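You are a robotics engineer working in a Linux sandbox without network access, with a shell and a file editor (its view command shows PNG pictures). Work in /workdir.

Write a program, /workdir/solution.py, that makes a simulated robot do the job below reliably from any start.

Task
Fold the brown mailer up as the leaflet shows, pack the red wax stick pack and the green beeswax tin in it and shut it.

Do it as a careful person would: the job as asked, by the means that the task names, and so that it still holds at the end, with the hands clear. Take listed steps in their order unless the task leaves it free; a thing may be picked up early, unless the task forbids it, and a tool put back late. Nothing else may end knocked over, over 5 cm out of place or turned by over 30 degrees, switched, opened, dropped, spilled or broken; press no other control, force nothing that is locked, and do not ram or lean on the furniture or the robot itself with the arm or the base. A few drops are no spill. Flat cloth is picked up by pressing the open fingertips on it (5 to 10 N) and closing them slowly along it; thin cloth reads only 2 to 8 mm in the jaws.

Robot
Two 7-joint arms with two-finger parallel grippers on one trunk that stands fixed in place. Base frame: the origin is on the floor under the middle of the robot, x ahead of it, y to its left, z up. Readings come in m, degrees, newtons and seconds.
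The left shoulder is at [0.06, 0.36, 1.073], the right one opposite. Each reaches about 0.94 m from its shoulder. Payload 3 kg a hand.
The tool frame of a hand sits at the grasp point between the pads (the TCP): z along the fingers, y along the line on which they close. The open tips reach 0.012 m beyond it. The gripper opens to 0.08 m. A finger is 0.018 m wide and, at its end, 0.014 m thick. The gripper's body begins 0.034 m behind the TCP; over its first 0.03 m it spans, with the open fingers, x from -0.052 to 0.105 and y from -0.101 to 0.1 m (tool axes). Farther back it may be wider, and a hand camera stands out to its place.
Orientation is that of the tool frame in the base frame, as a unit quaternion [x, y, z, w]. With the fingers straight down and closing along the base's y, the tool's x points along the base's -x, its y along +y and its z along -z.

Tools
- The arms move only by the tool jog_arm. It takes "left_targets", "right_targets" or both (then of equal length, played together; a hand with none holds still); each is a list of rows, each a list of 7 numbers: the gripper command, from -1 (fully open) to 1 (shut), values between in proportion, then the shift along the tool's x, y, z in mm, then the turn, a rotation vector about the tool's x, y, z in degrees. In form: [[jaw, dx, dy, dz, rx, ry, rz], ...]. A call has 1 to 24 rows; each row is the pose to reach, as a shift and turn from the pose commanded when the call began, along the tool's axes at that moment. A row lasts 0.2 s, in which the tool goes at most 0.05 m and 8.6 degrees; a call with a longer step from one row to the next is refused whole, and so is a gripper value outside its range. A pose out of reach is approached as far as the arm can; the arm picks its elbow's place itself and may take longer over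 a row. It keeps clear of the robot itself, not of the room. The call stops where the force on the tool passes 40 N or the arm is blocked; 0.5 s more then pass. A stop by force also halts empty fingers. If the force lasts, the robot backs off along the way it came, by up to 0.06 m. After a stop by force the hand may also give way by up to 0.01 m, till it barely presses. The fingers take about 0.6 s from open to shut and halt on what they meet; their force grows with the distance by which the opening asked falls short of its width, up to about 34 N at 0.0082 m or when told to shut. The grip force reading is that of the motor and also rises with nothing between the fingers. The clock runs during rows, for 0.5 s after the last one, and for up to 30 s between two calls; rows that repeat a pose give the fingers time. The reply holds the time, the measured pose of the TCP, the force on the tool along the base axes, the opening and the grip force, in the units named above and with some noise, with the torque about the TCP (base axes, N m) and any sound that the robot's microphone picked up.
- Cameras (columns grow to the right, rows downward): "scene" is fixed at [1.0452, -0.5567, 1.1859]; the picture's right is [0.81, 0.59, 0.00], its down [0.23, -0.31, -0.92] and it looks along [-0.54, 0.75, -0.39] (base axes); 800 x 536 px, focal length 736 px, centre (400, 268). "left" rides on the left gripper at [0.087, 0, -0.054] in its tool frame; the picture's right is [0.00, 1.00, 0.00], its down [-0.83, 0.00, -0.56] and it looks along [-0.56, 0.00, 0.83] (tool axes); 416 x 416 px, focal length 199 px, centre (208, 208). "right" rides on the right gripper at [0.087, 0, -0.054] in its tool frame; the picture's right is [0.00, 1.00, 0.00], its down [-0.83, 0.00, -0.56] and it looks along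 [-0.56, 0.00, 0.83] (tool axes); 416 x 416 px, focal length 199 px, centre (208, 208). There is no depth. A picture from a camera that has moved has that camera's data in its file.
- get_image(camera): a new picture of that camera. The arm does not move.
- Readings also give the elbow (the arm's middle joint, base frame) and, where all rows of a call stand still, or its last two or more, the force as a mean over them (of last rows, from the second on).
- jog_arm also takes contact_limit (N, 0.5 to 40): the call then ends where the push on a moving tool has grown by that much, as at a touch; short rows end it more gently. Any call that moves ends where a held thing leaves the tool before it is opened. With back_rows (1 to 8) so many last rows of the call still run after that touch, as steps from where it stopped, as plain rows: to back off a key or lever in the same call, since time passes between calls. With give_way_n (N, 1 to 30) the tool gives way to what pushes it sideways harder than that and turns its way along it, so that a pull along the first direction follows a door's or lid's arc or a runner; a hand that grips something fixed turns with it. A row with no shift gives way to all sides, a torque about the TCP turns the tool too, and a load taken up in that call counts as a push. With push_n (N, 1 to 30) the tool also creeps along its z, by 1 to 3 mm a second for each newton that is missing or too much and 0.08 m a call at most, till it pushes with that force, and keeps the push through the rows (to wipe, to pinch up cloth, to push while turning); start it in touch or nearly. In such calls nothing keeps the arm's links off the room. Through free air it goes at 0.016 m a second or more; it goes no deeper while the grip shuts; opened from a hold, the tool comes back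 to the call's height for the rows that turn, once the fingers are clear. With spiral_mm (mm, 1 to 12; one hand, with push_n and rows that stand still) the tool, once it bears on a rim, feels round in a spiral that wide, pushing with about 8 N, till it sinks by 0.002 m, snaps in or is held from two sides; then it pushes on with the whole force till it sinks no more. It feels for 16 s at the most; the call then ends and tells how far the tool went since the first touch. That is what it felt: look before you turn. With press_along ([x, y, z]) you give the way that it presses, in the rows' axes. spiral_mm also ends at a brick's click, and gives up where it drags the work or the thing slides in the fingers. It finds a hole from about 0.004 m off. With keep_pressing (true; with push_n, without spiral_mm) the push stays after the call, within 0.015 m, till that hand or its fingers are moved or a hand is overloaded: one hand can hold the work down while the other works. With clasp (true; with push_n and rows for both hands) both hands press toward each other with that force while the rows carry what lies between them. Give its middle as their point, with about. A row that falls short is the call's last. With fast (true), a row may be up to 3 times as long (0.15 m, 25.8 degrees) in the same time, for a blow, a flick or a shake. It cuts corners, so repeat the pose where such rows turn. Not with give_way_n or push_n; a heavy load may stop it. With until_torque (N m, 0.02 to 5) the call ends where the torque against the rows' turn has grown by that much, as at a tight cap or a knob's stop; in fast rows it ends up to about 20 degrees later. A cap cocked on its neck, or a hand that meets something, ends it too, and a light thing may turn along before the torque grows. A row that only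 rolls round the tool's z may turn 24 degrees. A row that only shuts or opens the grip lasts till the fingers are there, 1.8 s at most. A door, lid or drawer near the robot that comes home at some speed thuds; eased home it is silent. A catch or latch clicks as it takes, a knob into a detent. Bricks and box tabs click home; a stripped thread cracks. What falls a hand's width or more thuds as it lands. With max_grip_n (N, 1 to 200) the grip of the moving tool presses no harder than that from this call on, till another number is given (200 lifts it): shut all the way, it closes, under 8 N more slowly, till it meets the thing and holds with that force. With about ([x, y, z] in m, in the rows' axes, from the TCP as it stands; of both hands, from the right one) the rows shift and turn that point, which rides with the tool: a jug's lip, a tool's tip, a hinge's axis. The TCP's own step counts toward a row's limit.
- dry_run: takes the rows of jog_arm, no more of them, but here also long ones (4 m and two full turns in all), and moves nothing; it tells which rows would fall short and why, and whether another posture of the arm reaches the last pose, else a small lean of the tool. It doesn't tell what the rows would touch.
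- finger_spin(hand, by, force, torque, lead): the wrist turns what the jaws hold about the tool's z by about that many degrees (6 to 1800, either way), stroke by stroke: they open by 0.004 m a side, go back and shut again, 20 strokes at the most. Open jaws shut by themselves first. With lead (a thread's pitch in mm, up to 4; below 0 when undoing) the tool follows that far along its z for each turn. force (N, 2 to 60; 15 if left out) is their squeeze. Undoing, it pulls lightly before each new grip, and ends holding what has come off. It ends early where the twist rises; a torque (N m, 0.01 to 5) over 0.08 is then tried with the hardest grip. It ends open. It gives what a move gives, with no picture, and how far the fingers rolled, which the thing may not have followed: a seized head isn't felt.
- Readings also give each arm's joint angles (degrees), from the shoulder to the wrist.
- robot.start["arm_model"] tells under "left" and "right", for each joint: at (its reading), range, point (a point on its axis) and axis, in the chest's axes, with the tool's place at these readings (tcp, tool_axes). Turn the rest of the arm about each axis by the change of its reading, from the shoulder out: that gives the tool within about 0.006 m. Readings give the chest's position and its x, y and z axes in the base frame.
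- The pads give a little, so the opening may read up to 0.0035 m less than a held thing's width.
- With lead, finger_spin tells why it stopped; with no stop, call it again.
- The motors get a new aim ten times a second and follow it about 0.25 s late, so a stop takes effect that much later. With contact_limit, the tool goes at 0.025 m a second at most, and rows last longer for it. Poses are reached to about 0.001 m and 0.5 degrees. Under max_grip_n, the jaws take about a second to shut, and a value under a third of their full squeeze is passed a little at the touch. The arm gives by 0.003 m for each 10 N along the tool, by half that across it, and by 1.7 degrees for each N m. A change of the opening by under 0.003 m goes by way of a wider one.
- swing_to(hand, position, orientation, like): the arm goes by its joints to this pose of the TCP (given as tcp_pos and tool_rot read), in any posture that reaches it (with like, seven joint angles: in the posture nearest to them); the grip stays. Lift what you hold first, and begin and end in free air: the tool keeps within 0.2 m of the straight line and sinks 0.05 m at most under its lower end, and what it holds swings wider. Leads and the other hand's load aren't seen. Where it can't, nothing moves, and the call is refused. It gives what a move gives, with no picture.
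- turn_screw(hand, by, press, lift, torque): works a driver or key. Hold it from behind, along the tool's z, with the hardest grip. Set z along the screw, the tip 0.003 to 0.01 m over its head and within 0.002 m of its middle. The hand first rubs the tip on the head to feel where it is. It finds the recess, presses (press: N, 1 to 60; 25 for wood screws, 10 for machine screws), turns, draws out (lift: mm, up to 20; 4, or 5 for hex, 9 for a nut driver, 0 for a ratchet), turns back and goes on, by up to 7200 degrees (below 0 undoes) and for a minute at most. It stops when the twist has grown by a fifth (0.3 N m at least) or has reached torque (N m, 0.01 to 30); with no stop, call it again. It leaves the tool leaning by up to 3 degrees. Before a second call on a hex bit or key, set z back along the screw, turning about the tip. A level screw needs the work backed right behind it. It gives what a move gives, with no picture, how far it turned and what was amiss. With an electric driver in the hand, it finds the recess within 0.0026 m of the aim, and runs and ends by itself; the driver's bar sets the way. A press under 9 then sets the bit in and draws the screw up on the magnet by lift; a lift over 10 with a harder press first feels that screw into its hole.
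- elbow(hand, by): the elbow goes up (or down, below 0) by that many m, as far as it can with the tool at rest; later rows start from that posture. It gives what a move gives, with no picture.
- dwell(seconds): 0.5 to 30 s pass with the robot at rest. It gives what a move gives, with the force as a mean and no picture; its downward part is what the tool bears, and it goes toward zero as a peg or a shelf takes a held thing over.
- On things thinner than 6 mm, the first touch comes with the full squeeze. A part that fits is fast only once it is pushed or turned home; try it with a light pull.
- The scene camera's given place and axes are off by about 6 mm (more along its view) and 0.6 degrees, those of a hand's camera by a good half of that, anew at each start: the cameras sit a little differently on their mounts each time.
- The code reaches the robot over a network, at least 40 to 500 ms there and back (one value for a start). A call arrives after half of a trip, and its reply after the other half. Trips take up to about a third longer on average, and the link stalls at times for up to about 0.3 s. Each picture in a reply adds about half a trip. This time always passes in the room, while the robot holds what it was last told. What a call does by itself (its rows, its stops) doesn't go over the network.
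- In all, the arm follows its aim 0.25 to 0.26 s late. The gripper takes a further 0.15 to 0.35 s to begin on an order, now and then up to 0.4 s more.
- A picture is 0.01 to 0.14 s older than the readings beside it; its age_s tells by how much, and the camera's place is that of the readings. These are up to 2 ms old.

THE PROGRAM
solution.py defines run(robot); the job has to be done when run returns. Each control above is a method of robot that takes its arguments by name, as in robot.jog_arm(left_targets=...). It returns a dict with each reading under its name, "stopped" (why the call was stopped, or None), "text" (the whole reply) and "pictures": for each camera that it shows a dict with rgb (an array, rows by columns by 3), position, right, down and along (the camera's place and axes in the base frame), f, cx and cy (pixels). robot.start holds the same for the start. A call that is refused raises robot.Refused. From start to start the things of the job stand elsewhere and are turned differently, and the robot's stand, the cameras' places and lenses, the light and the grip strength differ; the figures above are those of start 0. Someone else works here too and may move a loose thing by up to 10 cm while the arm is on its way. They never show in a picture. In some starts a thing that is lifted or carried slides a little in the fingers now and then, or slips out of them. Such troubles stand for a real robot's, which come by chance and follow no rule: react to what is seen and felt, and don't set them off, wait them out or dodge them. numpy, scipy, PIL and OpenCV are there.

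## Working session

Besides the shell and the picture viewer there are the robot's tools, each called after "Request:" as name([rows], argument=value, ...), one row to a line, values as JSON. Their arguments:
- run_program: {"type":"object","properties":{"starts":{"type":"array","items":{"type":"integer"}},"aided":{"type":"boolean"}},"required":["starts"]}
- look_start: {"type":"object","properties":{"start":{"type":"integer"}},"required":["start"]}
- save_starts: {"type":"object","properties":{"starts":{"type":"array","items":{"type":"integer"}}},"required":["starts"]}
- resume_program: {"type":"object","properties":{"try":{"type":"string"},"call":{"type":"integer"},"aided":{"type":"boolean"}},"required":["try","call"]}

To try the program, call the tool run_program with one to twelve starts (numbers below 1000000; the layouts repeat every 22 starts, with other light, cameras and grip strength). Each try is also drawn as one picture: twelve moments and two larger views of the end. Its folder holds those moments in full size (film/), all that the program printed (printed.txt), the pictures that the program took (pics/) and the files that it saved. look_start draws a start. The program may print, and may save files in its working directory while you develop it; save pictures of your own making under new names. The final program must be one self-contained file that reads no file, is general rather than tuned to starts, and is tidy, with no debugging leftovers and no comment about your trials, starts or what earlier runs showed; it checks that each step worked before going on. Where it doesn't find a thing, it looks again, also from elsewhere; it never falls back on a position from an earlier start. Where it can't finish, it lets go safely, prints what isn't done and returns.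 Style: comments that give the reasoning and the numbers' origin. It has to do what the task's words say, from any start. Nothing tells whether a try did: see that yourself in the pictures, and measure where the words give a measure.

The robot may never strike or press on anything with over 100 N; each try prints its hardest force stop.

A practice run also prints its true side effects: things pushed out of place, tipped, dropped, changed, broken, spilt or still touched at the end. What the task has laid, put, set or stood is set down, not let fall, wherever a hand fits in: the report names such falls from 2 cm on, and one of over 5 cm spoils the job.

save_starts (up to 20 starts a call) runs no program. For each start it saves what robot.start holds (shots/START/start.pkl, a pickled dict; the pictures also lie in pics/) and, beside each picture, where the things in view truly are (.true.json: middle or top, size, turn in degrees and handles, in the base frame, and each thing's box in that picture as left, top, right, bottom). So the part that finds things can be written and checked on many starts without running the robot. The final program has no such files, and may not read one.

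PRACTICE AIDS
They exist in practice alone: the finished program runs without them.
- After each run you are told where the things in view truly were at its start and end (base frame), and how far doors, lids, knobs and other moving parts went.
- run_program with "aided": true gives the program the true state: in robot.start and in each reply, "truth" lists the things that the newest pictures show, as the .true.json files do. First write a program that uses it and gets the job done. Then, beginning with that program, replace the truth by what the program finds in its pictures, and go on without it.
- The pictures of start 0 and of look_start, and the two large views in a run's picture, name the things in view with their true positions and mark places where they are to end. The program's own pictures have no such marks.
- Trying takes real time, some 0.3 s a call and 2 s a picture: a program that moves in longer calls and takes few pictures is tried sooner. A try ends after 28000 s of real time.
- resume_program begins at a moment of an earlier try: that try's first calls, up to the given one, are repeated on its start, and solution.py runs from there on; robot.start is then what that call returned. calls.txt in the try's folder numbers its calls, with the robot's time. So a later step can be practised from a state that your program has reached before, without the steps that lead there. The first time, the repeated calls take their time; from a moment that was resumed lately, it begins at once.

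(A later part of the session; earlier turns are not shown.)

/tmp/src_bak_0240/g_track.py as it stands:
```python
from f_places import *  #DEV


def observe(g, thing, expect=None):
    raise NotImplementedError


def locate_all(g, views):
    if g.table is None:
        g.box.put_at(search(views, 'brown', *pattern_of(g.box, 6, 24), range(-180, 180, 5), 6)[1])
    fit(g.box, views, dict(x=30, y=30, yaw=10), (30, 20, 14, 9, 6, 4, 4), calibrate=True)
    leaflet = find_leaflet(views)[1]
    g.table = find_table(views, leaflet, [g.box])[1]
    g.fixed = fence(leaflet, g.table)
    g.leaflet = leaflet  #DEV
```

```bash
cd /workdir; sed -n 290,570p src/e_steps.py
```

```text
    def tip(x, z, lean=0):
        # The inner finger's edge at (x, z).
        return outward(B, m, x + (ROLLING / 2 + 14) * cd(lean), -22, z - (ROLLING / 2 + 14) * sd(lean), lean)

    def arc(d, angles=(2, 5, 10, 20, 32, 45)):
        # The 6.7 mm strip turns about half as far as the inner wall.
        return [tip(149.4 + 6.7 * cd(a / 2) + (57.9 - d) * cd(a) + .8 * sd(a), 1.5 + 6.7 * sd(a / 2) + (57.9 - d) * sd(a) - .8 * cd(a))
                for a in angles]

    def on_top(z):
        return outward(B, -m, 85 + 47, -22, z)

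    g.enter({P: tip(220, 140), H: on_top(130) if second else on_flap(B, -m, 168, 0, 130)})
    if second:
        g.move({H: on_top(71)}, opening=80, step=20)
        bear_on(g, H, on_top(64.5), 25)
    else:
        hold_flap(g, B, H, -m)
    if g.real and g.box['outer', m] > 25:
        # The wall is half rolled already: come down outside it and push it up.
        g.move({P: [T(x * m * B[:3, 0]) @ astride(B, m, z, 30) for x, z in ((85, 95), (70, 50), (45, 44), (0, 42))]}, opening=ROLLING, step=8)
    else:
        g.move({P: tip(223, 30)}, opening=ROLLING)
        g.nudge(H, 2.6 * m * B[:3, 0], step=1)
        if not g.real or g.box['inner', m] < 22:
            d = toggle(g, P, tip(214, 0), -m * B[:3, 0], arc, [tip(215, 50), tip(225, 30)])
            g.move({P: arc(d, (58, 70))}, step=8, hold=1)
            g.move({P: [tip(182, 62), tip(205, 55), tip(222, 30)]}, step=15)
        # Now the end stands off the table: get under it, and wipe up and over with the finger's side.
        g.move({P: [tip(219, 4), tip(213, 4), tip(207, 13, 5), tip(195, 24, 12), tip(178, 33, 18), tip(163, 41, 22)]}, step=8)
        g.move({P: [tip(x, z + k * rise, lean) for x, z, k, lean in ((151, 54, .4, 25), (136, 73, .8, 28), (116, 85, 1, 30), (90, 87, .8, 30))]}, step=10)
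        g.st('3/4')  #DEV
        g.move({P: [tip(62, 80 + .3 * rise, 30), astride(B, m, 42, 30)]}, step=8)
    g.st('level')  #DEV
    g.move({H: [up(g.cmd[H], 6), T(-50 * m * B[:3, 0]) @ up(g.cmd[H], 50)]}, step=25)
    g.move({P: [astride(B, m, 37, 20), astride(B, m, 34, 8), astride(B, m, 33, 0)]}, step=4, turn=3)
    g.st('down')  #DEV
    if g.real:
        latch(g, B, P, m)
    g.move({P: astride(B, m, 100, 0)}, step=25)


def latch(g, B, h, m):
    """Pinch the double wall shut, which puts its tab over the slot, and press it home with the palm."""
    clicks = g.clicks
    for opening in (8.8, 8, 9.6, 7):  # the wall is 9.7 thick; the opening decides where the tab lands
        # The inner tip has to stay on the inner wall's face: on its end it would jam and tip the box.
        g.move({h: g.cmd[h]}, opening=30, hold=4, max_grip_n=200)
        g.move({h: astride(B, m, 29, 0)}, opening=20, step=2, hold=4)
        g.move({h: astride(B, m, 25, 0)}, step=2)
        g.move({h: g.cmd[h]}, opening=opening, hold=5)
        g.st(f'pinch {g.width(h):.1f}')  #DEV
        if g.width(h) < 13:
            g.move({h: astride(B, m, 19, 0)}, step=2, hold=2)
            for newtons in (16, 21, 25, 28, 30, 30, 30, 30):
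                # Give way to side forces, which would jam the tab.
                F = g.force(h)
                g.nudge(h, (*F[:2] / 2.6, -min(3, (newtons - F[2]) / 3)), step=1.5, hold=2)
                g.st(f'bear {g.width(h):.1f} c{g.clicks - clicks}')  #DEV
                if g.clicks > clicks and newtons > 25:
                    break
            g.move({h: astride(B, m, 22, 0)}, step=3, hold=1)
        g.move({h: g.cmd[h]}, opening=30, hold=2)
        if g.clicks > clicks:
            return
        g.move({h: astride(B, m, 31, 0)}, step=3)
    g.move({h: g.cmd[h]}, opening=80, hold=2)  # else the inner wall springs open and hooks the finger


# ---------------------------------------------------------------------------------------------
# Wings and lid
# ---------------------------------------------------------------------------------------------

def fold_wing(g, B, P, m):
    """Push a wing round to the front of the upright lid and pinch it flat there; it rests at 100."""
    H = other(P)

    def at(x, y, z=108):
        return from_side(B, m, x, y, z)

    def push(a, r):
        return at(81.2 + r * cd(a) + 1.5 * sd(a), 85.5 - r * sd(a) + 1.5 * cd(a))

    def hold(z):
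        return facing(B, (-m * 42, -51.5, z))

    g.enter({P: at(175, 90, 150), H: facing(B, (-m * 42, -60, 130))})
    g.move({H: hold(68)}, opening=60)
    bear_on(g, H, hold(61.5), 25)
    g.move({P: [at(150, 97, 120), at(116, 95)]}, opening=40, step=20)
    g.move({P: [push(a, 35) for a in (0, 15, 30, 45)]}, step=5)
    g.move({P: [push(60, 38), push(75, 41), push(90, 43), at(66, 43), at(48, 47)]}, step=7)
    g.move({P: at(48, 48)}, opening=8, hold=3, max_grip_n=200)
    g.dwell(4)
    g.st('pinched')  #DEV
    g.move({P: g.cmd[P]}, opening=40)
    g.move({P: [at(66, 44), at(95, 44), at(130, 30, 130)]}, step=12)
    let_go(g, H, 70)


def across(B, m, y, z, lean=0):
    """A hand that closes along Y and leans to the front, its camera toward side m."""
    return B @ T((m * 20, y, z), axes((0, sd(lean), -cd(lean)), (m, 0, 0)))


def on_ridge(B, m, lid, tuck, lean):
    """Fingers 32 apart astride the crease between lid and tuck flap, one tip on each."""
    n = A([(cd(a), sd(a)) for a in (lid, lid + tuck)])
    ridge = 51.5 - 99.7 * sd(lid), 62.3 + 99.7 * cd(lid)
    return across(B, m, *(ridge + np.linalg.solve(n, CARD / 2 + 16 * (n @ (cd(lean), sd(lean))) * (-1, 1))), lean)


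def shut_lid(g, B, P, m):
    """Tip the tuck flap forward by its edge, steer it in behind the front wall and press the lid down."""
    H = other(P)

    def hold(z):
        return from_side(B, -m, 86.5 - 9 * cd(68), -10, z + 9 * sd(68), 68)

    def on_rim(a, dz=0):
        # The front finger follows the flap's edge from where it was seen to its arc about the crease.
        seen = (inv(g.box.pose) @ g.box.slabs()['tuck'][0] @ (0, 54, 0, 1))[1] - 51.5 if g.real else 0
        return across(B, m, 90.5 - 54 * sd(a) + 1.5 * cd(a) + seen * max(0, 1 - a / 20), 162 + 54 * cd(a) + 1.5 * sd(a) + dz)

    g.enter({P: on_rim(0, 40), H: hold(110)})
    g.move({H: hold(71), P: on_rim(0, 7)}, opening={H: 46, P: 66}, step=20)
    bear_on(g, H, hold(64.5), 22)
    g.move({P: on_rim(0, -1)}, step=1.2, hold=1)
    g.st('on rim')  #DEV
    g.move({P: [on_rim(a, -1) for a in (10, 20, 30, 40)]}, step=3)
    g.st('40')  #DEV
    g.move({P: [on_rim(a) for a in (50, 62, 75, 90)] + [across(B, m, 41, 152)]}, step=6, hold=1)
    g.move({P: g.cmd[P]}, opening=32)
    g.st('closed')  #DEV
    # Bent to 120, the flap's edge passes inside the front wall's top while the lid is at 60.
    for p in (8, 112, 0), (20, 112, 3), (35, 115, 10), (50, 119, 18), (60, 120, 22), (68, 114, 22):
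        g.move({P: on_ridge(B, m, *p)}, step=6)
    g.st('68')  #DEV
    g.move({P: g.cmd[P]}, opening=44)
    g.move({P: across(B, m, -40, 90, 5)}, step=5)
    g.move({P: across(B, m, -40, 70)}, step=4)
    g.move({P: across(B, m, -40, 63)}, step=1.5, hold=1)
    g.press(P, 12, most=2)
    g.dwell(4)
    g.st('pressed')  #DEV
    # The flap has pushed the front wall out a little on its way in: ease that upright again.
    g.move({P: [across(B, m, -40, 75), across(B, m, -105, 75), across(B, m, -105, 48)]}, step=20)
    g.move({P: across(B, m, -88, 48)}, step=2, hold=2)
    g.st('tidied')  #DEV
    g.move({P: [across(B, m, -100, 48), across(B, m, -100, 130)]}, step=20)
    g.move({H: [up(g.cmd[H], 8), from_side(B, -m, 140, -10, 130, 68)]})


# ---------------------------------------------------------------------------------------------
# Moving the mailer from B to B2
# ---------------------------------------------------------------------------------------------

def slide_blank(g, B, B2, P, turns, sense):
    """Take the flat blank along between two shut hands, set in opposite corners of ear and side flap."""
    def both(F, z, slack):
        poses = {}
        for h, m, turn in zip((P, other(P)), (-1, 1), turns):
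            half = A([14, 9] if turn % 180 else [9, 14])  # of the two shut tips
            corner = (A([132, 53]) + half + slack) * (m, m * sense)
            poses[h] = F @ T((*corner, z), axes(DOWN, (cd(turn), sd(turn), 0)))
        return poses

    g.enter(both(B, 110, 9))
    g.move(both(B, 8, 9), opening=0, step=25)
    g.move(both(B, 3, 9), step=1.5)
    for h, pose in both(B, 1.3, 9).items():
        g.settle(h, pose)
    low = {h: (g.cmd[h] - pose)[2, 3] for h, pose in both(B, 1.3, 9).items()}
    for t in np.linspace(0, 1, int(max(gap(B, B2) / A([22, 8]))) + 2):
        g.move({h: up(pose, low[h]) for h, pose in both(lerp(B, B2, t), 1.3, .8).items()}, step=2.5, hold=1)
        g.st('slide')  #DEV
        for h in HANDS if g.real else ():  # keep the tips between the table and the card's top
            low[h] += .7 * (TABLE + 1.3 - g.pose(h)[2, 3])
    g.move(both(B2, 3, 6), step=3)
    g.move(both(B2, 110, 9))


def pinch_and_drag(g, h, grasp, clear, B, B2):
    """grasp and clear are the hand's poses on a wall and off it, in the mailer's frame."""
    g.enter({h: up(B @ clear, 60)})
    g.move({h: [B @ clear, B @ grasp]}, opening=36, step=25)
    g.move({h: g.cmd[h]}, opening=0, max_grip_n=20)
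    g.move({h: [up(lerp(B, B2, t) @ grasp, 1) for t in np.linspace(0, 1, 5)] + [B2 @ grasp]}, step=8, turn=3, hold=1)
    g.st('dragged')  #DEV
    g.move({h: g.cmd[h]}, opening=36, max_grip_n=200)
    g.move({h: [B2 @ clear, up(B2 @ clear, 60)]}, step=25)


def drag_by_front(g, B, B2, h, m, a):
    """Pinch the front wall, which stands at the angle a, beside its notch."""
    grasp, clear = (T((25, -51.5 - r * cd(a), 1.5 + r * sd(a)), axes((0, cd(a), -sd(a)), (m, 0, 0))) for r in (40, 80))
    pinch_and_drag(g, h, grasp, clear, B, B2)


def drag_by_side(g, B, B2, h, m):
    pinch_and_drag(g, h, *(outward(np.eye(4), m, 85, -15, z) for z in (38, 80)), B, B2)


# ---------------------------------------------------------------------------------------------
# The goods
# ---------------------------------------------------------------------------------------------

GRIP_HEIGHT = 6  # of the fingertips over a good's underside


def over(M, turn, offset, z, lean=0):
    """A hand over the good that lies at M, turned about it and shifted toward its own camera.

    It reaches farther if it leans away from that camera."""
    return M @ T(R=rot_z(turn)) @ T((offset + 8 * sd(lean), 0, GRIP_HEIGHT + z + 2 * sd(lean)), axes((sd(lean), 0, -cd(lean)), (1, 0, 0)))


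def grip(g, M, good, h, turn, offset, lean=0):
    g.enter({h: over(M, turn, offset, 110, lean)})
    g.move({h: over(M, turn, offset, 34, lean)}, opening=good.width + 22)
    g.look()
    g.move({h: over(M, turn, offset, 22, lean)})
    g.move({h: over(M, turn, offset, 0, lean)}, step=4, hold=1, contact_limit=8)
    g.move({h: g.cmd[h]}, opening=0, max_grip_n=20)
    if g.real:
        g.held, g.grasp = good, (h, inv(over(np.eye(4), turn, offset, 0, lean)))
        check_grip(g, h)


def check_grip(g, h):
    g.real and g.st(f'grip {g.width(h):.1f}')  #DEV
    if g.real and abs(g.width(h) + 1 - g.held.width) > 4:  # the pads give about 1 mm
        name, g.held = g.held.name, None
        raise Amiss(f'{name} is not in the hand')


def release(g, h, opening):
    g.move({h: g.cmd[h]}, opening=opening, hold=2, max_grip_n=200)
    g.held = None


def set_aside(g, M, M2, good, h, turn, lean, height):
    """Carry a good from M to M2, no higher over the table than the things in between ask for."""
    grip(g, M, good, h, turn, 0, lean)
    g.move({h: [over(F, turn, 0, z, lean) for F, z in ((M, height), (M2, height), (M2, 6))]}, step=20)
    g.move({h: over(M2, turn, 0, 0, lean)}, step=2, hold=1)
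    check_grip(g, h)
    release(g, h, good.width + 20)
    g.move({h: over(M2, turn, 0, 110, lean)})


def pick_up(g, M, good, h, turn):
    # The pack is held 8 mm off its middle, so that the hand clears the lid with the pack right at the back.
    offset = 8 if good.colour == 'red' else 0
    grip(g, M, good, h, turn, offset)
    g.move({h: [over(M, turn, offset, z) for z in (9, 100)]}, step=25)
    check_grip(g, h)


def lay_in(g, B, good, h, m, shift):
    """Lay the pack from front to back on side m, or the tin beside it.

    The palm keeps the tips 17 mm or more over the table, and the tin's finger has to end above the
    pack, so the goods are let go about 1 cm over the floor. shift makes up for where the good sits
    in the hand."""
    x, z, lean = (34, 17, -10) if good.colour == 'red' else (-21, 22.5, 0)

    def at(dz):
        return outward(B, m, x, -6 + shift[0], z + dz, lean)

    g.enter({h: at(110)})
    check_grip(g, h)
    g.move({h: at(70)}, step=25)
    g.move({h: at(0)}, step=6, hold=1)
    g.st('down')  #DEV
    release(g, h, good.width + 7.5)
    g.move({h: [at(70), at(110)]}, step=20)
```

```bash
cd /workdir; cat src/f_places.py src/g_track.py
```

```text
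from e_steps import *  #DEV


# ---------------------------------------------------------------------------------------------
# Where on the table each stage is done
# ---------------------------------------------------------------------------------------------

AMPLE = 16  # a margin, as tracks() counts it, beyond which no better way is sought
EITHER_HAND = [(h,) for h in HANDS]
OWN_SIDE = [('left', -1), ('right', 1)]
ANY_SIDE = OWN_SIDE + [(h, -m) for h, m in OWN_SIDE]


def upright_lid(B):
    return [(B @ T((0, 55, 81)), A([128, 6, 81])), (B @ T((0, 57, 190)), A([72, 8, 26]))]


class Fold:
    """A step with the ways in which it can be done, the angles it should leave, and the least that will do."""

    def __init__(self, name, step, ways, leaves, least):
        self.name, self.step, self.ways, self.leaves, self.least = name, step, ways, leaves, least
        self.zones = {}  # for each way what the hands sweep and where they press down, in the mailer's frame
        self.way = None  # the best one at the place chosen

    def near(self, B):
        """The blocks that the arms' links have to keep off, with the mailer at B."""
        return upright_lid(B) if self.step in (crease_front, fold_ear, roll_side, fold_wing) else []

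    def zone(self, g, way):
        if way not in self.zones:
            ghost = Ghost(g, self.step, np.eye(4), *way)
            self.zones[way] = ghost.swept(), A(ghost.pressed)
        return self.zones[way]


class Stage:
    """Folds that are made at one place.

    easy: the pose (x, y, yaw) at which the arms reach them best, as they do at its mirror image.
    scale: how far from it the reach gets poor."""

    def __init__(self, easy, scale, folds):
        self.easy, self.scale, self.folds = A(easy), A(scale), folds
        self.shape, self.place = {}, None

    def strain(self, x, y, yaw):
        return min(np.linalg.norm((A(p) - self.easy) / self.scale) for p in ((x, y, yaw), (x, -y, -180 - yaw)))


def make_stages():
    """The leaflet's order: front and back wall, ears, side walls, and after the goods wings and lid."""
    stages = [
        Stage((530, -20, -48), (110, 140, 28), [
            Fold('the front wall', start_front, EITHER_HAND, {'front': 70}, {'front': 60})]),
        Stage((490, -20, -50), (90, 130, 14), [
            Fold('the back wall', start_back, EITHER_HAND, {'tilt': 37, 'back': 0}, {}),
            Fold('the back wall', raise_back, [(h, m, cam) for cam in (1, -1) for h, m in ANY_SIDE], {'tilt': 0, 'back': 68}, {'back': 48}),
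            Fold('the back wall', crease_back, ANY_SIDE, {'back': 88, ('ear', -1, 1): -17, ('ear', 1, 1): -17}, {'back': 76})]),
        Stage((590, -30, -84), (80, 140, 20), [
            Fold('the front wall', crease_front, OWN_SIDE[::-1], {'front': 88, ('ear', -1, -1): -14, ('ear', 1, -1): -14}, {'front': 78}),
            *(Fold(f'the {h} {wall} ear', fold_ear, [(h, m, end)], {('ear', m, end): 90, wall: 82}, {('ear', m, end): 65})
              for h, m in OWN_SIDE[::-1] for end, wall in ((1, 'back'), (-1, 'front'))),
            Fold('the front and back wall', square_walls, OWN_SIDE, {'front': 87, 'back': 87}, {'front': 78, 'back': 80}),
            *(Fold(f'the {h} side wall', roll_side, [(h, m, h == 'right')], {(part, m): 90 for part in ('outer', 'top', 'inner')},
                   {('outer', m): 80, ('top', m): 70}) for h, m in OWN_SIDE)]),
        Stage((560, -30, -86), (90, 140, 20), [
            *(Fold(f'the {h} wing', fold_wing, [(h, m)], {('wing', m): 100}, {('wing', m): 80}) for h, m in OWN_SIDE[::-1]),
            Fold('the lid', shut_lid, OWN_SIDE[::-1], {'lid': 90, 'tuck': 90}, {'lid': 84, 'tuck': 75})])]
    for before, stage in zip(stages, stages[1:]):
        stage.shape = before.shape | {k: a for fold in before.folds for k, a in fold.leaves.items()}
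    return stages


def inside_table(g, points):
    """How far inside the table's edge the outermost point lies."""
    return (TABLE_HALF - np.abs(apply(inv(g.table), points)[..., :2])).min()


def outline_balls(shape, radius=0):
    """Small spheres along the edges of the mailer with these angles, in its own frame."""
    box = Mailer('')
    box.state.update(shape)
    points = np.vstack([apply(inv(box.pose) @ F, np.c_[p, np.zeros(len(p))])
                        for F, outline, _ in box.slabs().values() for p in [np.vstack([rim(outline, 25)[0], outline])]])
    return np.c_[points, np.full(len(points), radius)]


def clear_ways(g, fold, B):
    """The ways that keep 8 mm off the leaflet and the furniture and press 25 mm inside the table's edge."""
    return [way for way in fold.ways for swept, pressed in [fold.zone(g, way)]
            if inside_table(g, apply(B, pressed)) > 25 and block_gap(g.fixed, carried(B, swept)) > 8]


def rate(g, stage, B, beat=-100):
    """The least margin of a stage's folds at B, each made in its best way, and those ways."""
    least, chosen = 99, []
    for fold in stage.folds:
        best = -99, fold.ways[0]
        for way in clear_ways(g, fold, B):
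            best = max(best, (margin_of(g, fold.near(B), fold.step, B, *way), way), key=lambda b: b[0])
            if best[0] >= AMPLE:
                break
        least = min(least, best[0])
        chosen.append(best[1])
        g.rated.append(round(best[0]))  #DEV
        if least <= beat:
            break
    return least, chosen


def find_place(g, stage, here):
    """Choose the stage's place: here if that will do, else the most easily reached one that is clear."""
    outline, base = outline_balls(stage.shape), grid((-88, 88), (-51, 51))
    g.rated = []  #DEV
    (best, ways), place, tried = rate(g, stage, here), here, []
    g.note('   here', np.round([*here[:2, 3], yaw_of(here)]), g.rated)  #DEV
    spots = itertools.product(range(380, 760, 15), range(-240, 241, 15), range(-170, -9, 5))
    for spot in sorted(spots, key=lambda p: stage.strain(*p) + abs(p[2] - yaw_of(here)) / 90):
        if best >= 13 or len(tried) == (6 if best > 8 else 14) or stage.strain(*spot) > 3:
            break
        B = on_table(*spot)
        if any(np.linalg.norm((A(spot) - p) / (45, 45, 9)) < 1 for p in tried) or inside_table(g, apply(B, base)) < 15:
            continue
        if block_gap(g.fixed, carried(B, outline)) < 15 or not all(clear_ways(g, fold, B) for fold in stage.folds):
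            continue
        tried.append(spot)
        g.rated = []  #DEV
        margin, its_ways = rate(g, stage, B, best)
        g.note('   spot', spot, round(stage.strain(*spot), 1), g.rated)  #DEV
        if margin > best:
            best, place, ways = margin, B, its_ways
    stage.place = place
    for fold, way in zip(stage.folds, ways):
        fold.way = way
    return best


def fence(leaflet, table):
    """Blocks round the leaflet's board and stand, and round what may stand beside and behind the table."""
    return [(leaflet @ T(R=rot_x(LEAFLET_SLOPE)) @ T((0, 154, -3)), A([212, 156, 4])),
            (leaflet @ T((0, 62, 0)), A([212, 62, 8])),
            (leaflet @ T((0, 90, 100)), A([212, 35, 100])),
            (table @ T((TABLE_HALF[0] + 235, 240, 0)), A([200, 300, 115])),
            (table @ T((0, TABLE_HALF[1] + 90, 0)), A([900, 100, 900]))]
from f_places import *  #DEV


# ---------------------------------------------------------------------------------------------
# Keeping track of the things
# ---------------------------------------------------------------------------------------------

LEARN = 1
def in_hand(g):
    """The good that is held, placed relative to where it was gripped."""
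    good = copy.copy(g.held)
    good.state, good.ground = {}, g.pose(g.grasp[0]) @ g.grasp[1]
    return good


def hide(g, views, thing):
    """Tell the views what may stand in front of a thing."""
    others = [in_hand(g) if t is g.held else t for t in (g.box, *g.goods) if t is not thing]
    for v in views:
        v.blocks = [b for t in others for b in t.blocks()] + g.fixed[:1]


def evidence(g, view):
    """For each pixel, how much it speaks for (> 0) or against card being there, in square mm.

    Brown counts only in front of the table, since the room has brown furniture."""
    eye, (rows, columns) = view.pose()[:3, 3], view.size
    rays = grid(np.arange(1.5, columns, 4), np.arange(1.5, rows, 4), view.f).swapaxes(0, 1) - (*view.centre, 0)
    rays, distance = unit(rays @ view.pose()[:3, :3].T), np.linalg.norm(g.box.pose[:3, 3] - eye)
    rays = rays * np.minimum((eye[2] - TABLE) / np.maximum(-rays[..., 2:], 1e-3), distance + 400)
    on_top = (np.abs(apply(inv(g.table), eye + rays)) < (*TABLE_HALF - 8, 1)).all(-1)
    on_top &= ~crossed([(F, half + 10) for F, half in g.fixed[:1]], eye, rays.reshape(-1, 3)).reshape(on_top.shape)
    free, on_top = (cv2.resize(a.astype(np.float32), (columns, rows)) > .9 for a in (view.visible(eye + rays)[1], on_top))
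    view.maps['trust'] = np.where(on_top, 1, OPT['trust'])
    return np.clip(3 * (view.maps['brown'] - .5), -1, on_top) * free * (distance / view.f) ** 2


def best_angle(box, views, votes, key, span):
    """Set a crease to the angle in span at which the silhouette agrees best; a change costs 4 square mm a degree."""
    def slabs_at(a):
        box.state[key] = a
        return list(box.slabs().values())

    likely = box[key]
    moving = [not np.allclose(a[0], b[0]) for a, b in zip(slabs_at(0), slabs_at(10))]
    votes = [vote * (1 - v.mask(s for s, m in zip(slabs_at(0), moving) if not m)) for v, vote in zip(views, votes)]

    def merit(a):
        slabs = list(itertools.compress(slabs_at(a), moving))
        return sum(vote[v.mask(slabs) > 0].sum() for v, vote in zip(views, votes)) - 4 * abs(a - likely)

    box.state[key] = max((likely, *np.linspace(*span, int(np.ptp(span) / 9) + 2)), key=merit)


def agreement(box, views, votes):
    """What speaks for the mailer's silhouette, and what against it."""
    covered = np.concatenate([vote[v.mask(box.slabs().values()) > 0] for v, vote in zip(views, votes)])
    return np.maximum(covered, 0).sum(), np.maximum(-covered, 0).sum()


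def fit_mailer(box, views, reaches, learn=None):
    """Creases that were bent may shift by some degrees; the others hardly."""
    creases = {k: OPT['sigma'] if abs(box[k]) > 8 else 1.5 for k in box.slabs() if k not in ('base', *box.latched)}
    return fit(box, views, dict(x=10, y=10, yaw=4) | creases | ({'tilt': 5} if box['tilt'] > 8 else {}), reaches, learn)


def seek_mailer(box, views):
    """Find the mailer, folded as it is, within 130 mm and 45 degrees of where it was."""
    points = np.vstack([apply(inv(box.pose) @ F, np.c_[p, np.zeros(len(p))]) for F, outline, _ in box.slabs().values()
                        for p in [(rim(outline, 12)[0] - np.mean(outline, 0)) * .85 + np.mean(outline, 0)]])
    points[:, 2] = 2 + 20 * np.round(points[:, 2] / 20)
    box.put_at(search(views, 'brown', points, np.ones(len(points)), box['yaw'] + np.arange(-45, 46, 5), 6, box.pose[:2, 3], 130, agreed)[1])


def track_mailer(g, views, expect):
    """expect: the angles that the last step was to leave. They are weighed against those before it."""
    box, votes, found = g.box, [evidence(g, v) for v in views], []
    before = box.state
    for moved in (False, True):
        for wish in (expect, {})[not expect:]:
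            box.state = before | wish
            if moved:
                seek_mailer(box, views)
            fit_mailer(box, views, (16, 10, 6, 4))
            # In doubt the step has worked: 150 square mm is a sixteenth of an ear.
            found.append((np.subtract(*agreement(box, views, votes)) + 150 * bool(wish), box.state))
        box.state = dict(max(found, key=lambda f: f[0])[1])
        for key, a in expect.items():
            best_angle(box, views, votes, key, (before.get(key, 0), a))
        share, count = fit_mailer(box, views, (8, 5, 3) if expect else (3,))
        g.quality = share, count, moved  #DEV
        if share > .8 and count > 150 and LEARN:
            fit_mailer(box, views, (3, 3), g.cameras)
        if share > .7 and count > 80:
            return True
    return share > .55 and count > 50


def track_good(g, good, views, within):
    spread = dict(x=12, y=12, **({'yaw': 10} if good.colour == 'red' else {}))
    yaws = good['yaw'] + np.arange(-90, 90, 10) if good.colour == 'red' else [good['yaw']]
    before, found = good.state, []
    for moved in (False, True):
        good.state = dict(before)
        if moved:
            good.put_at(search(views, good.colour, *pattern_of(good, 4, 12), yaws, 4, good.pose[:2, 3], within, agreed)[1])
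        found.append((*fit(good, views, spread, (12, 8, 5, 3, 3)), good.state))
        if found[0][0] > .8 and found[0][1] > 30:
            break
    share, count, good.state = max(found, key=lambda f: f[0] * f[1])
    g.quality = share, count, moved  #DEV
    return share > .5 and count > 18


def track(g, thing, views, expect={}, within=140):
    """Bring a thing's state up to date; if the views don't show it well, leave that as it was and give False."""
    before = dict(thing.state)
    hide(g, views, thing)
    if track_mailer(g, views, expect) if thing is g.box else track_good(g, thing, views, within):
        return True
    thing.state = before
    return False


def slid(g, views):
    """How far the good that is held sits from where it should, toward the hand's camera."""
    good = in_hand(g)
    hide(g, views, g.held)
    share, _ = fit(good, views, dict(x=8, y=8, z=3), (12, 8, 5, 3))
    g.quality = share, good['x'], good['y'], good['z']  #DEV
    return (g.grasp[1][0, :2] @ (good['x'], good['y'])) * (share > .5)


def locate_all(g, views):
    """Find the flat blank, and by it the cameras' errors; then the leaflet, the table and the goods."""
    for v in views:
        v.blocks = []
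    if g.table is None:
        g.box.put_at(search(views, 'brown', *pattern_of(g.box, 6, 24), range(-180, 180, 5), 6)[1])
    fit(g.box, views, dict(x=30, y=30, yaw=10), (30, 20, 14, 9, 6, 4, 4), g.cameras)
    leaflet = find_leaflet(views)[1]
    g.table = find_table(views, leaflet, [g.box])
    g.fixed = fence(leaflet, g.table)
    g.leaflet = leaflet  #DEV
    for good in g.goods:
        if not track(g, good, views):
            good.put_at(g.table)
            track(g, good, views, within=450)
```

```bash
cd /workdir; cat src/h_job.py; cat dev/main.py
```

```text
from g_track import *  #DEV


# ---------------------------------------------------------------------------------------------
# The job
# ---------------------------------------------------------------------------------------------

class Moved(Amiss):
    """The thing is no longer where the step was planned for."""


def perform(g, thing, step, ways, avoid=(), near=(), arrived=None):
    """Do a step on a thing in the first of its ways that is ample, else in the best; gives that way.

    The step gets the thing's pose, which is corrected by a last look once the hands are there."""
    M = thing.pose
    blocks = [b for t in avoid for b in t.blocks()]

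    def look_again():
        observe(g, thing)
        if (gap(M, thing.pose) > A([15, 6])).any():
            raise Moved(f'{thing.name} has moved')
        M[:] = thing.pose
        if arrived:
            arrived()

    def options():
        poor = []
        for way in ways:
            if len(poor) == 16:
                break
            ghost = Ghost(g, step, M, *way)
            if block_gap(g.fixed + blocks, ghost.swept()) > 0:
                found = plans(g, ghost, [*blocks, *near])
                option = found[0][0], [joints for margin, joints in found if margin > min(found[0][0] - 5, 8)], way
                if option[0] >= AMPLE:
                    yield option
                elif option[0] > -3:
                    poor.append(option)
        yield from sorted(poor, key=lambda o: -o[0])

    for margin, g.postures, way in options():
        g.begin(step, M, margin, way)  #DEV
        g.arrived = look_again
        try:
            step(g, M, *way)
            return way
        except Blocked:
            continue
        finally:
            g.arrived = None
    raise Blocked(f'{thing.name} is out of reach')


def go(g, ways):
    """Take the hands to the first set of poses that is within reach and clear."""
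    for poses in ways:
        ghost = Ghost(g, lambda ghost: ghost.enter(poses))
        g.postures = [joints for margin, joints in plans(g, ghost) if margin > 8]
        if g.postures and block_gap(g.fixed, ghost.swept()) > 25:
            try:
                g.enter(poses)
                return True
            except Blocked:
                continue
    return False


def retreat(g):
    """Let go of the card and draw both hands back and up out of whatever they touch."""
    for h in HANDS:
        g.cmd[h] = g.cmd[h] if max(gap(g.cmd[h], g.pose(h))) < 20 else g.pose(h)
    low = [h for h in HANDS if g.pose(h)[2, 3] < TABLE + 235]
    for h in sorted(low, key=lambda h: np.linalg.norm(g.force(h))):
        try:
            F = g.force(h)
            g.nudge(h, F / 2.5 + F / max(np.linalg.norm(F), 2) * 4, step=3)
            if g.held is None and g.open[h] < 35 and g.width(h) > 2:
                g.move({h: g.cmd[h]}, opening=70, hold=3, max_grip_n=200)
            g.nudge(h, -25 * g.cmd[h][:3, 2], step=6)
            g.nudge(h, (0, 0, max(20, TABLE + 150 - g.cmd[h][2, 3])), step=20)
        except Amiss:
            continue


def stations(g, azimuth):
    """Pairs of poses from which both hand cameras see the table, turned outward by about azimuth."""
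    centre = apply(g.box.pose, (0, 60, 0)) * (1, .5, 1)
    for back, turn in itertools.product((0, 60, 120, 180), (0, -15, 15)):
        way = {h: A([-cd(azimuth + turn), s * sd(azimuth + turn), 0]) for h, s in zip(HANDS, (1, -1))}
        yield {h: T(centre + (-back, 190 * np.sign(d[1]), 250) + (70 * d[0], 0, 0), axes(DOWN, d)) for h, d in way.items()}


def survey(g):
    """Find everything. Seen from hands that are turned differently, the flat blank also calibrates the cameras."""
    views = [g.view(name, picture) for name, picture in g.robot.start['pictures'].items()]
    locate_all(g, views)
    for azimuth in (65, 135):
        if go(g, stations(g, azimuth)):
            views += [g.view(name) for name in g.cameras]
            g.record('survey')  #DEV
    locate_all(g, views)


def moves_to(g, shape, place):
    """The step that moves a mailer of this shape, and its ways."""
    if shape.get('front', 0) < 40:
        turns = sorted(itertools.product((270, 180, 0, 90), repeat=2), key=lambda t: (t[0] != 270) + (t[1] != 270))
        best = 1 if wrap(yaw_of(place) - g.box['yaw']) < 0 else -1  # these corners turn it by the flaps' long edges
        return slide_blank, [(place, h, t, sense) for t in turns for sense in (best, -best) for h in HANDS]
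    if shape.get(('outer', -1), 0) < 80:
        return drag_by_front, [(place, h, m, shape['front']) for h in HANDS[::-1] for m in (1, -1)]
    return drag_by_side, [(place, h, m) for h, m in ANY_SIDE if shape.get(('outer', m), 0) >= 80]


def differs(a, b):
    return (gap(a, b) > A([14, 4])).any()


def ground_needed(g, stage, here, shape):
    """Spheres round all that passes low over the table while the mailer is brought to a stage and folded there."""
    outline = outline_balls(shape, 6)
    balls = [carried(lerp(here, stage.place, t), outline) for t in np.linspace(0, 1, 12)]
    if differs(here, stage.place):
        step, ways = moves_to(g, shape, stage.place)
        balls.append(Ghost(g, step, here, *ways[0]).swept())
    if stage is not g.stages[-1]:  # by then the goods are packed
        balls += [carried(stage.place, fold.zone(g, fold.way)[0]) for fold in stage.folds]
    balls = np.vstack(balls)
    return balls[balls[:, 2] - balls[:, 3] < TABLE + 26]


def turns_for(good):
    """The turns about a good at which a hand can grip it."""
    return (0, 180) if good.colour == 'red' else range(0, 360, 45)


def reaches(h, p, lean=0):
    """Whether a hand gets to a place on the table: 775 from its shoulder if it points down, less a margin."""
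    return np.linalg.norm(p[..., :2] - (60, 360 if h == 'left' else -360), axis=-1) < 755 + 200 * sd(lean)


def grips(good, *places, leans=(0, 32)):
    """The hands, turns and leans with which a good may be gripped at all of these places."""
    for lean, h in itertools.product(leans, HANDS if places[-1][1, 3] > 0 else HANDS[::-1]):
        for turn in turns_for(good):
            outward_by = [(M[:3, :3] @ (cd(turn), sd(turn), 0))[:2] @ unit(M[:2, 3] - (60, 360 if h == 'left' else -360)) for M in places]
            if all(reaches(h, M[:3, 3], lean * k) for M, k in zip(places, outward_by)) and (not lean or min(outward_by) > 0):
                yield h, turn, lean


def rim_of(good):
    points = np.vstack([rim(good.outline, 25)[0], good.outline])
    return np.c_[points, np.zeros(len(points))]


def gaps_to(balls, more=None):
    """A function that tells how far points on the table are from the spheres, seen from above, or from more."""
    plan = np.ones((600, 600), np.uint8)  # 3 mm cells, from x = -300 and y = -900 on
    for x, y, _, r in balls:
        cv2.circle(plan, (round(y / 3) + 300, round(x / 3) + 100), round(r / 3), 0, -1)
    field = 3 * np.minimum(cv2.distanceTransform(plan, cv2.DIST_L2, 5), 600)
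    return lambda p: np.minimum(map_coordinates(field, (p[..., 0] / 3 + 100, p[..., 1] / 3 + 300), order=1, mode='nearest'),
                                more(p) if more else np.inf)


def box_blocks(g, B):
    """Blocks round the mailer as it is folded now, if it stood at B."""
    return [(B @ inv(g.box.pose) @ F, half) for F, half in g.box.blocks()]


def can_fetch(g, good, M, blocks, leans=(0,)):
    """Whether a hand gets at a good that lies at M among these blocks."""
    ghosts = (Ghost(g, grip, M, good, h, turn, 8, lean) for h, turn, lean in grips(good, M, leans=leans))
    return any(block_gap(g.fixed + blocks, ghost.swept()) > 3 and plans(g, ghost, blocks)[0][0] > 8 for ghost in ghosts)


def open_box(B):
    return upright_lid(B) + [(B @ T((0, 0, 32)), A([90, 53, 32]))]


def ways_aside(g, good, mate, needed, later, choosy):
    """Ways to carry a good to places off the ground needed now, those that stay free longest first."""
    yaws = good['yaw'] + np.arange(-90, 90, 15) if good.colour == 'red' else good['yaw'] + A([0, 45, -45])
    spots = apply(g.table, grid(*(np.arange(-h, h, 8) for h in TABLE_HALF)).reshape(-1, 3))
    spots = spots[np.any([reaches(h, spots, 0 if choosy else 20) & reaches(h, good.pose[:3, 3], 32) for h in HANDS], 0)]
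    rims = spots[:, None, None] + A([rim_of(good) @ rot_z(yaw).T for yaw in yaws])
    edge = (TABLE_HALF - np.abs(apply(inv(g.table), rims)[..., :2])).min((2, 3))
    beside = gaps_to(np.c_[apply(mate.pose, rim_of(mate)), np.full(len(rim_of(mate)), 15)])
    now, then, apart = (gaps(rims).min(2) for gaps in (needed, later, beside))
    behind = A([block_gap(g.fixed, A([*p, 45])) for p in up(np.eye(4), 40)[:3, 3] + spots])[:, None]
    merit = np.minimum(now, 20) + 4 * np.minimum(then, 12) + np.minimum(apart, 25) + 1.5 * np.minimum(edge, 30) \
        + np.minimum(behind, 40) / 2 - np.linalg.norm(spots - good.pose[:3, 3], axis=1)[:, None] / 15 - np.abs(yaws - good['yaw']) / 20
    merit[(now < 8) | (apart < 3) | (edge < 12) | (behind < 5)] = -np.inf
    for _ in range(25 if merit.size else 0):
        i, j = np.unravel_index(merit.argmax(), merit.shape)
        if merit[i, j] == -np.inf:
            break
        g.aside = f'   aside {good.colour} now {now[i, j]:.0f} then {then[i, j]:.0f} apart {apart[i, j]:.0f} edge {edge[i, j]:.0f}'  #DEV
        merit[np.ix_(np.linalg.norm(spots - spots[i], axis=1) < 30, np.abs(yaws - yaws[j]) < 25)] = -np.inf
        there = on_table(*spots[i, :2], yaws[j])
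        if choosy and not can_fetch(g, good, there, open_box(g.stages[-1].place)):
            continue
        path = np.c_[np.linspace(good.pose[:3, 3], spots[i], 20), np.full(20, np.linalg.norm(good.outline, axis=1).max())]
        height = 12 if block_gap(mate.blocks(), path) > 3 else 26
        if g.box['front'] > 10 and block_gap(g.box.blocks()[1:], path + (0, 0, 60, 0)) < 5:
            height = 75
        for way in grips(good, good.pose, there):
            yield there, good, *way, height


def move_box(g, place):
    perform(g, g.box, *moves_to(g, g.box.shape, place), [t for t in g.goods if t['z'] == 0])
    g.box.put_at(place)
    observe(g, g.box)


def on_ground(gaps, good):
    return good['z'] == 0 and gaps(apply(good.pose, rim_of(good))).min() < 4


def make_way_for(g, good):
    """Draw the mailer off a good that lies too near it to be gripped."""
    here, outline = g.box.pose, outline_balls(g.box.shape)
    for far, way, turn in itertools.product((40, 80, 120, 160), range(0, 360, 30), (0, 20, -20)):
        B = T((far * cd(way), far * sd(way), 0)) @ here @ T(R=rot_z(turn))
        if inside_table(g, apply(B, grid((-88, 88), (-51, 51)))) < 15 or block_gap(g.fixed, carried(B, outline)) < 15:
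            continue
        path = np.vstack([carried(lerp(here, B, t), outline) for t in np.linspace(.2, 1, 5)])
        if not any(on_ground(gaps_to(path[path[:, 2] < TABLE + 26]), t) for t in g.goods) and can_fetch(g, good, good.pose, box_blocks(g, B), (0, 32)):
            try:
                return move_box(g, B)
            except Blocked:
                continue
    raise Blocked(f'{good.name} is out of reach')


def put_aside(g, good, needed, later):
    mate, = (t for t in g.goods if t is not good)
    if not can_fetch(g, good, good.pose, g.box.blocks(), (0, 32)):
        return make_way_for(g, good)
    if not can_fetch(g, good, good.pose, g.box.blocks() + mate.blocks(), (0, 32)):
        good, mate = mate, good
        needed = gaps_to(np.c_[mate.pose[None, :3, 3], 90], needed)
    for choosy in (True, False):
        try:
            good.put_at(perform(g, good, set_aside, ways_aside(g, good, mate, needed, later, choosy), (mate, g.box))[0])
            g.note(g.aside)  #DEV
            return observe(g, good)
        except Blocked:
            if not choosy:
                raise


def recover(g, trouble):
    print('Trouble:', trouble)
    g.note('TROUBLE', trouble)  #DEV
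    if not isinstance(trouble, (Moved, Blocked)):
        retreat(g)
    elif isinstance(trouble, Blocked):
        go(g, [REST])


def prepare(g, stage):
    """Bring the mailer to the stage's place, with the goods out of the way."""
    coming = g.stages[g.stages.index(stage):]
    here = g.box.pose
    for s in coming:
        if s.place is None:
            find_place(g, s, here)
        here = s.place
    for attempt in range(9):
        needed = gaps_to(ground_needed(g, stage, g.box.pose, g.box.shape))
        in_way = [t for t in g.goods if on_ground(needed, t)]
        if stage is g.stages[-1] and not in_way:
            in_way = [t for t in g.goods if t['z'] == 0 and not can_fetch(g, t, t.pose, open_box(stage.place))]
        try:
            if in_way:
                later = [ground_needed(g, b, a.place, b.shape) for a, b in zip(coming, coming[1:])]
                put_aside(g, in_way[attempt % len(in_way)], needed, gaps_to(np.vstack([np.empty((0, 4)), *later]), needed))
            elif differs(g.box.pose, stage.place) and g.box['tilt'] < 10:
                move_box(g, stage.place)
            else:
                return
        except Amiss as trouble:
            recover(g, trouble)
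            for thing in (g.box, *in_way):
                observe(g, thing)
    raise Stop('there is no room to work on the mailer')


def make_fold(g, stage, fold):
    for _ in range(5):
        ways = sorted(fold.ways, key=lambda way: way != fold.way)
        try:
            perform(g, g.box, fold.step, ways, [t for t in g.goods if t['z'] == 0], fold.near(g.box.pose))
            observe(g, g.box, fold.leaves)
        except Amiss as trouble:
            recover(g, trouble)
            observe(g, g.box, dict.fromkeys(fold.leaves))
            if isinstance(trouble, (Moved, Blocked)):
                stage.place = None
                prepare(g, stage)
                continue
        g.st('after', fold.name)  #DEV
        if all(g.box[k] >= a for k, a in fold.least.items()) and g.box['tilt'] + g.box['back'] >= .6 * fold.leaves.get('tilt', -1):
            return
        g.not_done(fold)  #DEV
    raise Stop(f'{fold.name} would not fold')


def is_packed(g, good):
    x, y, _ = apply(inv(g.box.pose), good.pose[:3, 3])
    return abs(x) < 60 and abs(y) < 28


def pack(g, good):
    mate, = (t for t in g.goods if t is not good)
    for _ in range(5):
        try:
            if g.held is None:
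                observe(g, good)
                if is_packed(g, good):
                    good.state['z'] = CARD
                    return
                hands = sorted(HANDS, key=lambda h: (h == 'left') != (good['y'] > -60))
                hands = [h for h in hands if margin_of(g, upright_lid(g.box.pose), lay_in, g.box.pose, good, h, -1, [0]) > 5]
                _, hand, _ = perform(g, good, pick_up, [(good, h, t) for h in hands for t in turns_for(good)], (mate, g.box))
            shift = [0]
            perform(g, g.box, lay_in, [(good, hand, -1, shift)], near=upright_lid(g.box.pose), arrived=lambda: shift.__setitem__(0, slid(g, good, hand)))
        except Amiss as trouble:
            recover(g, trouble)
            if g.held is None:
                observe(g, good)
                if not is_packed(g, good):
                    prepare(g, g.stages[-1])
    raise Stop(f'{good.name} could not be packed')


def do_job(g, first=0, last=99):
    n = 0  #DEV
    for stage in g.stages:
        for fold in stage.folds:
            n += 1  #DEV
            if not first < n <= last: continue  #DEV
            g.checkpoint(n - 1)  #DEV
            if fold is stage.folds[0]:
                prepare(g, stage)
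                if stage is g.stages[-1]:
                    for good in g.goods:
                        pack(g, good)
            make_fold(g, stage, fold)
    go(g, [REST])
import sys,os,pickle,builtins,time,traceback; sys.path.insert(0,'/workdir/src')
import g_track,h_job
from h_job import *
np.set_printoptions(precision=1,suppress=True,linewidth=200)
_log=open('log.txt','w',buffering=1)
def log(*a): builtins.print(*a,file=_log)
NAMES={'front':'front wall','back':'back wall','lid':'lid','tuck':'tuck flap'}
for m,n in((-1,'left'),(1,'right')):
    NAMES.update({('ear',m,-1):n+' front ear',('ear',m,1):n+' back ear',('wing',m):n+' lid wing',('outer',m):n+' outer wall',('top',m):n+' wall top',('inner',m):n+' inner wall'})
SHORT={k:{'front':'F','back':'B','lid':'lid','tuck':'T'}.get(k) or ''.join(w[0] for w in n.split()) for k,n in NAMES.items()}
TN={'brown':'brown mailer','red':'red wax stick pack','green':'green beeswax tin'}
def true_state(things,colour):
    t=things.get(TN[colour])
    if not t: return {}
    M=on_table(*A(t['centre'][:2])*1000,t['yaw'])
    if colour!='brown': return dict(x=M[0,3],y=M[1,3],yaw=t['yaw'],z=t['centre'][2]*1000-TABLE-t['size'][2]*500,tilt=t['tilt'])
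    M=M@T((0,-51.5*(1-cd(t['tilt']))-1.5*sd(t['tilt']),0))
    s=dict(x=M[0,3],y=M[1,3],yaw=t['yaw'],tilt=t['tilt'])
    s.update({k:things['brown mailer '+n]['now'] for k,n in NAMES.items() if 'brown mailer '+n in things})
    if 'back' in s: s['back']-=s['tilt']
    return s
class DRig(Rig):
    def __init__(s,robot):
        s.n=0; s.things={}; s.B=np.eye(4); s.recs=[]; s.pics={}; s.t0=time.time(); s.strict=True
        model=robot.start if 'arm_model' in robot.start else pickle.load(open('/workdir/dev/model.pkl','rb'))
        for k in ('arm_model','chest position','chest axes'): robot.start.setdefault(k,model[k])
        s.know(robot.start); super().__init__(robot); s.open={h:s.width(h) for h in HANDS}
    def note(s,*a): log(*a)
    def know(s,rep):
        for t in rep.get('truth') or []: s.things[t['name']]=dict(t,t=rep.get('t'))
    def take(s,rep):
        s.n+=1; s.know(rep)
        for c in rep.get('pictures') or {}: s.pics[c]=s.n
        heard=[l for l in rep['text'].split('\n') if 'heard' in l]
        if heard: log(f'  [{s.n}]',*heard)
        if rep.get('stopped'): log(f'  [{s.n}] STOP',rep['stopped'].replace('the force on the tool passed its limit','limit').replace('(the readings are from after the stop); the commanded pose is now the measured one','')[:110])
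        return super().take(rep)
    def begin(s,step,M,margin,way):
        s.B=M; s.step=step.__name__; log(f'[{s.n}] == {step.__name__} m{margin:.0f}',[a for a in way if isinstance(a,(str,int,tuple))],A([*M[:2,3],yaw_of(M)]).round(),f'real {time.time()-s.t0:.0f}')
    def st(s,tag='',*_):
        o=[f"{h[0]}({','.join(f'{v:.1f}' if abs(v)<9.9 else f'{v:.0f}' for v in (inv(s.B)@s.pose(h))[:3,3])}|{','.join(f'{v:.0f}' for v in s.B[:3,:3].T@s.force(h)+0.0)})" for h in HANDS if max(gap(s.pose(h),REST[h]))>9]
        t=true_state(s.things,'brown'); a=''
        if t:
            fresh=lambda k: s.things.get('brown mailer '+NAMES[k],{}).get('t')==s.last['t']
            D=inv(s.B)@on_table(t['x'],t['y'],t['yaw']); a=' '.join(f"{SHORT[k]}={t[k]:.0f}" for k in NAMES if k in t and abs(t[k]-s.__dict__.setdefault('shown',{}).get(k,0))>1.4 and not s.shown.__setitem__(k,t[k]))
            a+=f" box({D[0,3]:.0f},{D[1,3]:.0f},{yaw_of(D):.0f})"+(f" t{t['tilt']}" if t['tilt'] else '')
        log(f"[{s.n}] {s.last['t']:.0f}s {tag}",*o,a)
    def record(s,tag,**more):
        s.recs.append(dict(tag=tag,n=s.n,step=getattr(s,'step',''),pics=dict(s.pics),balls={h:s.balls(h) for h in HANDS},hands={h:s.pose(h) for h in HANDS},things=pickle.loads(pickle.dumps(s.things)),t=s.last['t'],belief={t.colour:dict(t.state) for t in(s.box,*s.goods)},held=s.held and s.held.colour,**more))
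        pickle.dump(s.recs,open('recs.pkl','wb'))
    def checkpoint(s,n):
        log(f'[{s.n}] CHECKPOINT {n}')
        pickle.dump(dict(n=n,table=s.table,fixed=s.fixed,leaflet=s.leaflet,states=[t.state for t in(s.box,*s.goods)],cams=s.cameras,places=[(st.place,[f.way for f in st.folds]) for st in s.stages],cmd=s.cmd,open=s.open),open(f'cp{n}.pkl','wb'))
    def restore(s,path):
        c=pickle.load(open(path,'rb')); s.table,s.fixed,s.leaflet,s.cameras=c['table'],c['fixed'],c['leaflet'],c['cams']; s.open=c['open']
        for t,x in zip((s.box,*s.goods),c['states']): t.state=x
        for st,(p,ways) in zip(s.stages,c['places']):
            st.place=p
            for f,w in zip(st.folds,ways): f.way=w if w in f.ways else f.ways[0]
        return c['n']
    def not_done(s,fold):
        log('NOT DONE',fold.name)
        if s.strict: raise Stop('not done')
def use_truth(g,thing):
    t=true_state(g.things,thing.colour)
    if thing.colour!='brown':
        t.pop('tilt',0); z=t.pop('z',0)
        if t and thing.colour=='green': t['yaw']=thing['yaw']
        elif t: t['yaw']=thing['yaw']+wrap(t['yaw']-thing['yaw'],180)
    thing.state.update(t)
def aided():
    def observe(g,thing,expect=None):
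        for c in g.cameras: g.view(c)
        g.record('observe',what=thing.colour,expect=expect)
        if expect: thing.state.update({k:a for k,a in expect.items() if a is not None})
        use_truth(g,thing)
    real=g_track.locate_all
    def locate_all(g,views):
        real(g,views); t=true_state(g.things,'brown'); log('blank error',A([g.box[k]-t[k] for k in('x','y','yaw')]))
        for t in(g.box,*g.goods): use_truth(g,t)
    def slid(g,good,h):
        t=true_state(g.things,good.colour); p=apply(inv(g.pose(h)),(t['x'],t['y'],TABLE+t['z'])); log('   in hand',p,t['tilt']); return 0
    h_job.observe,h_job.locate_all,h_job.slid=observe,locate_all,slid
def main(robot,resume=None,last=99,truth=True,strict=True):
    if truth: aided()
    g=DRig(robot); g.stages=make_stages(); g.strict=strict
    try:
        first=g.restore(resume) if resume else 0
        if resume: h_job.observe(g,g.box)
        else: g.pics=dict.fromkeys(g.cameras,0); g.record('start'); survey(g)
        do_job(g,first,last); h_job.observe(g,g.box); g.st('END')
    except (Stop,Amiss,robot.Refused) as e: log('GAVE UP',repr(e)[:300]); h_job.observe(g,g.box); g.st('END')
    except Exception: log(traceback.format_exc()); raise
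    log(f'real {time.time()-g.t0:.0f} cpu {time.process_time():.0f}')
```

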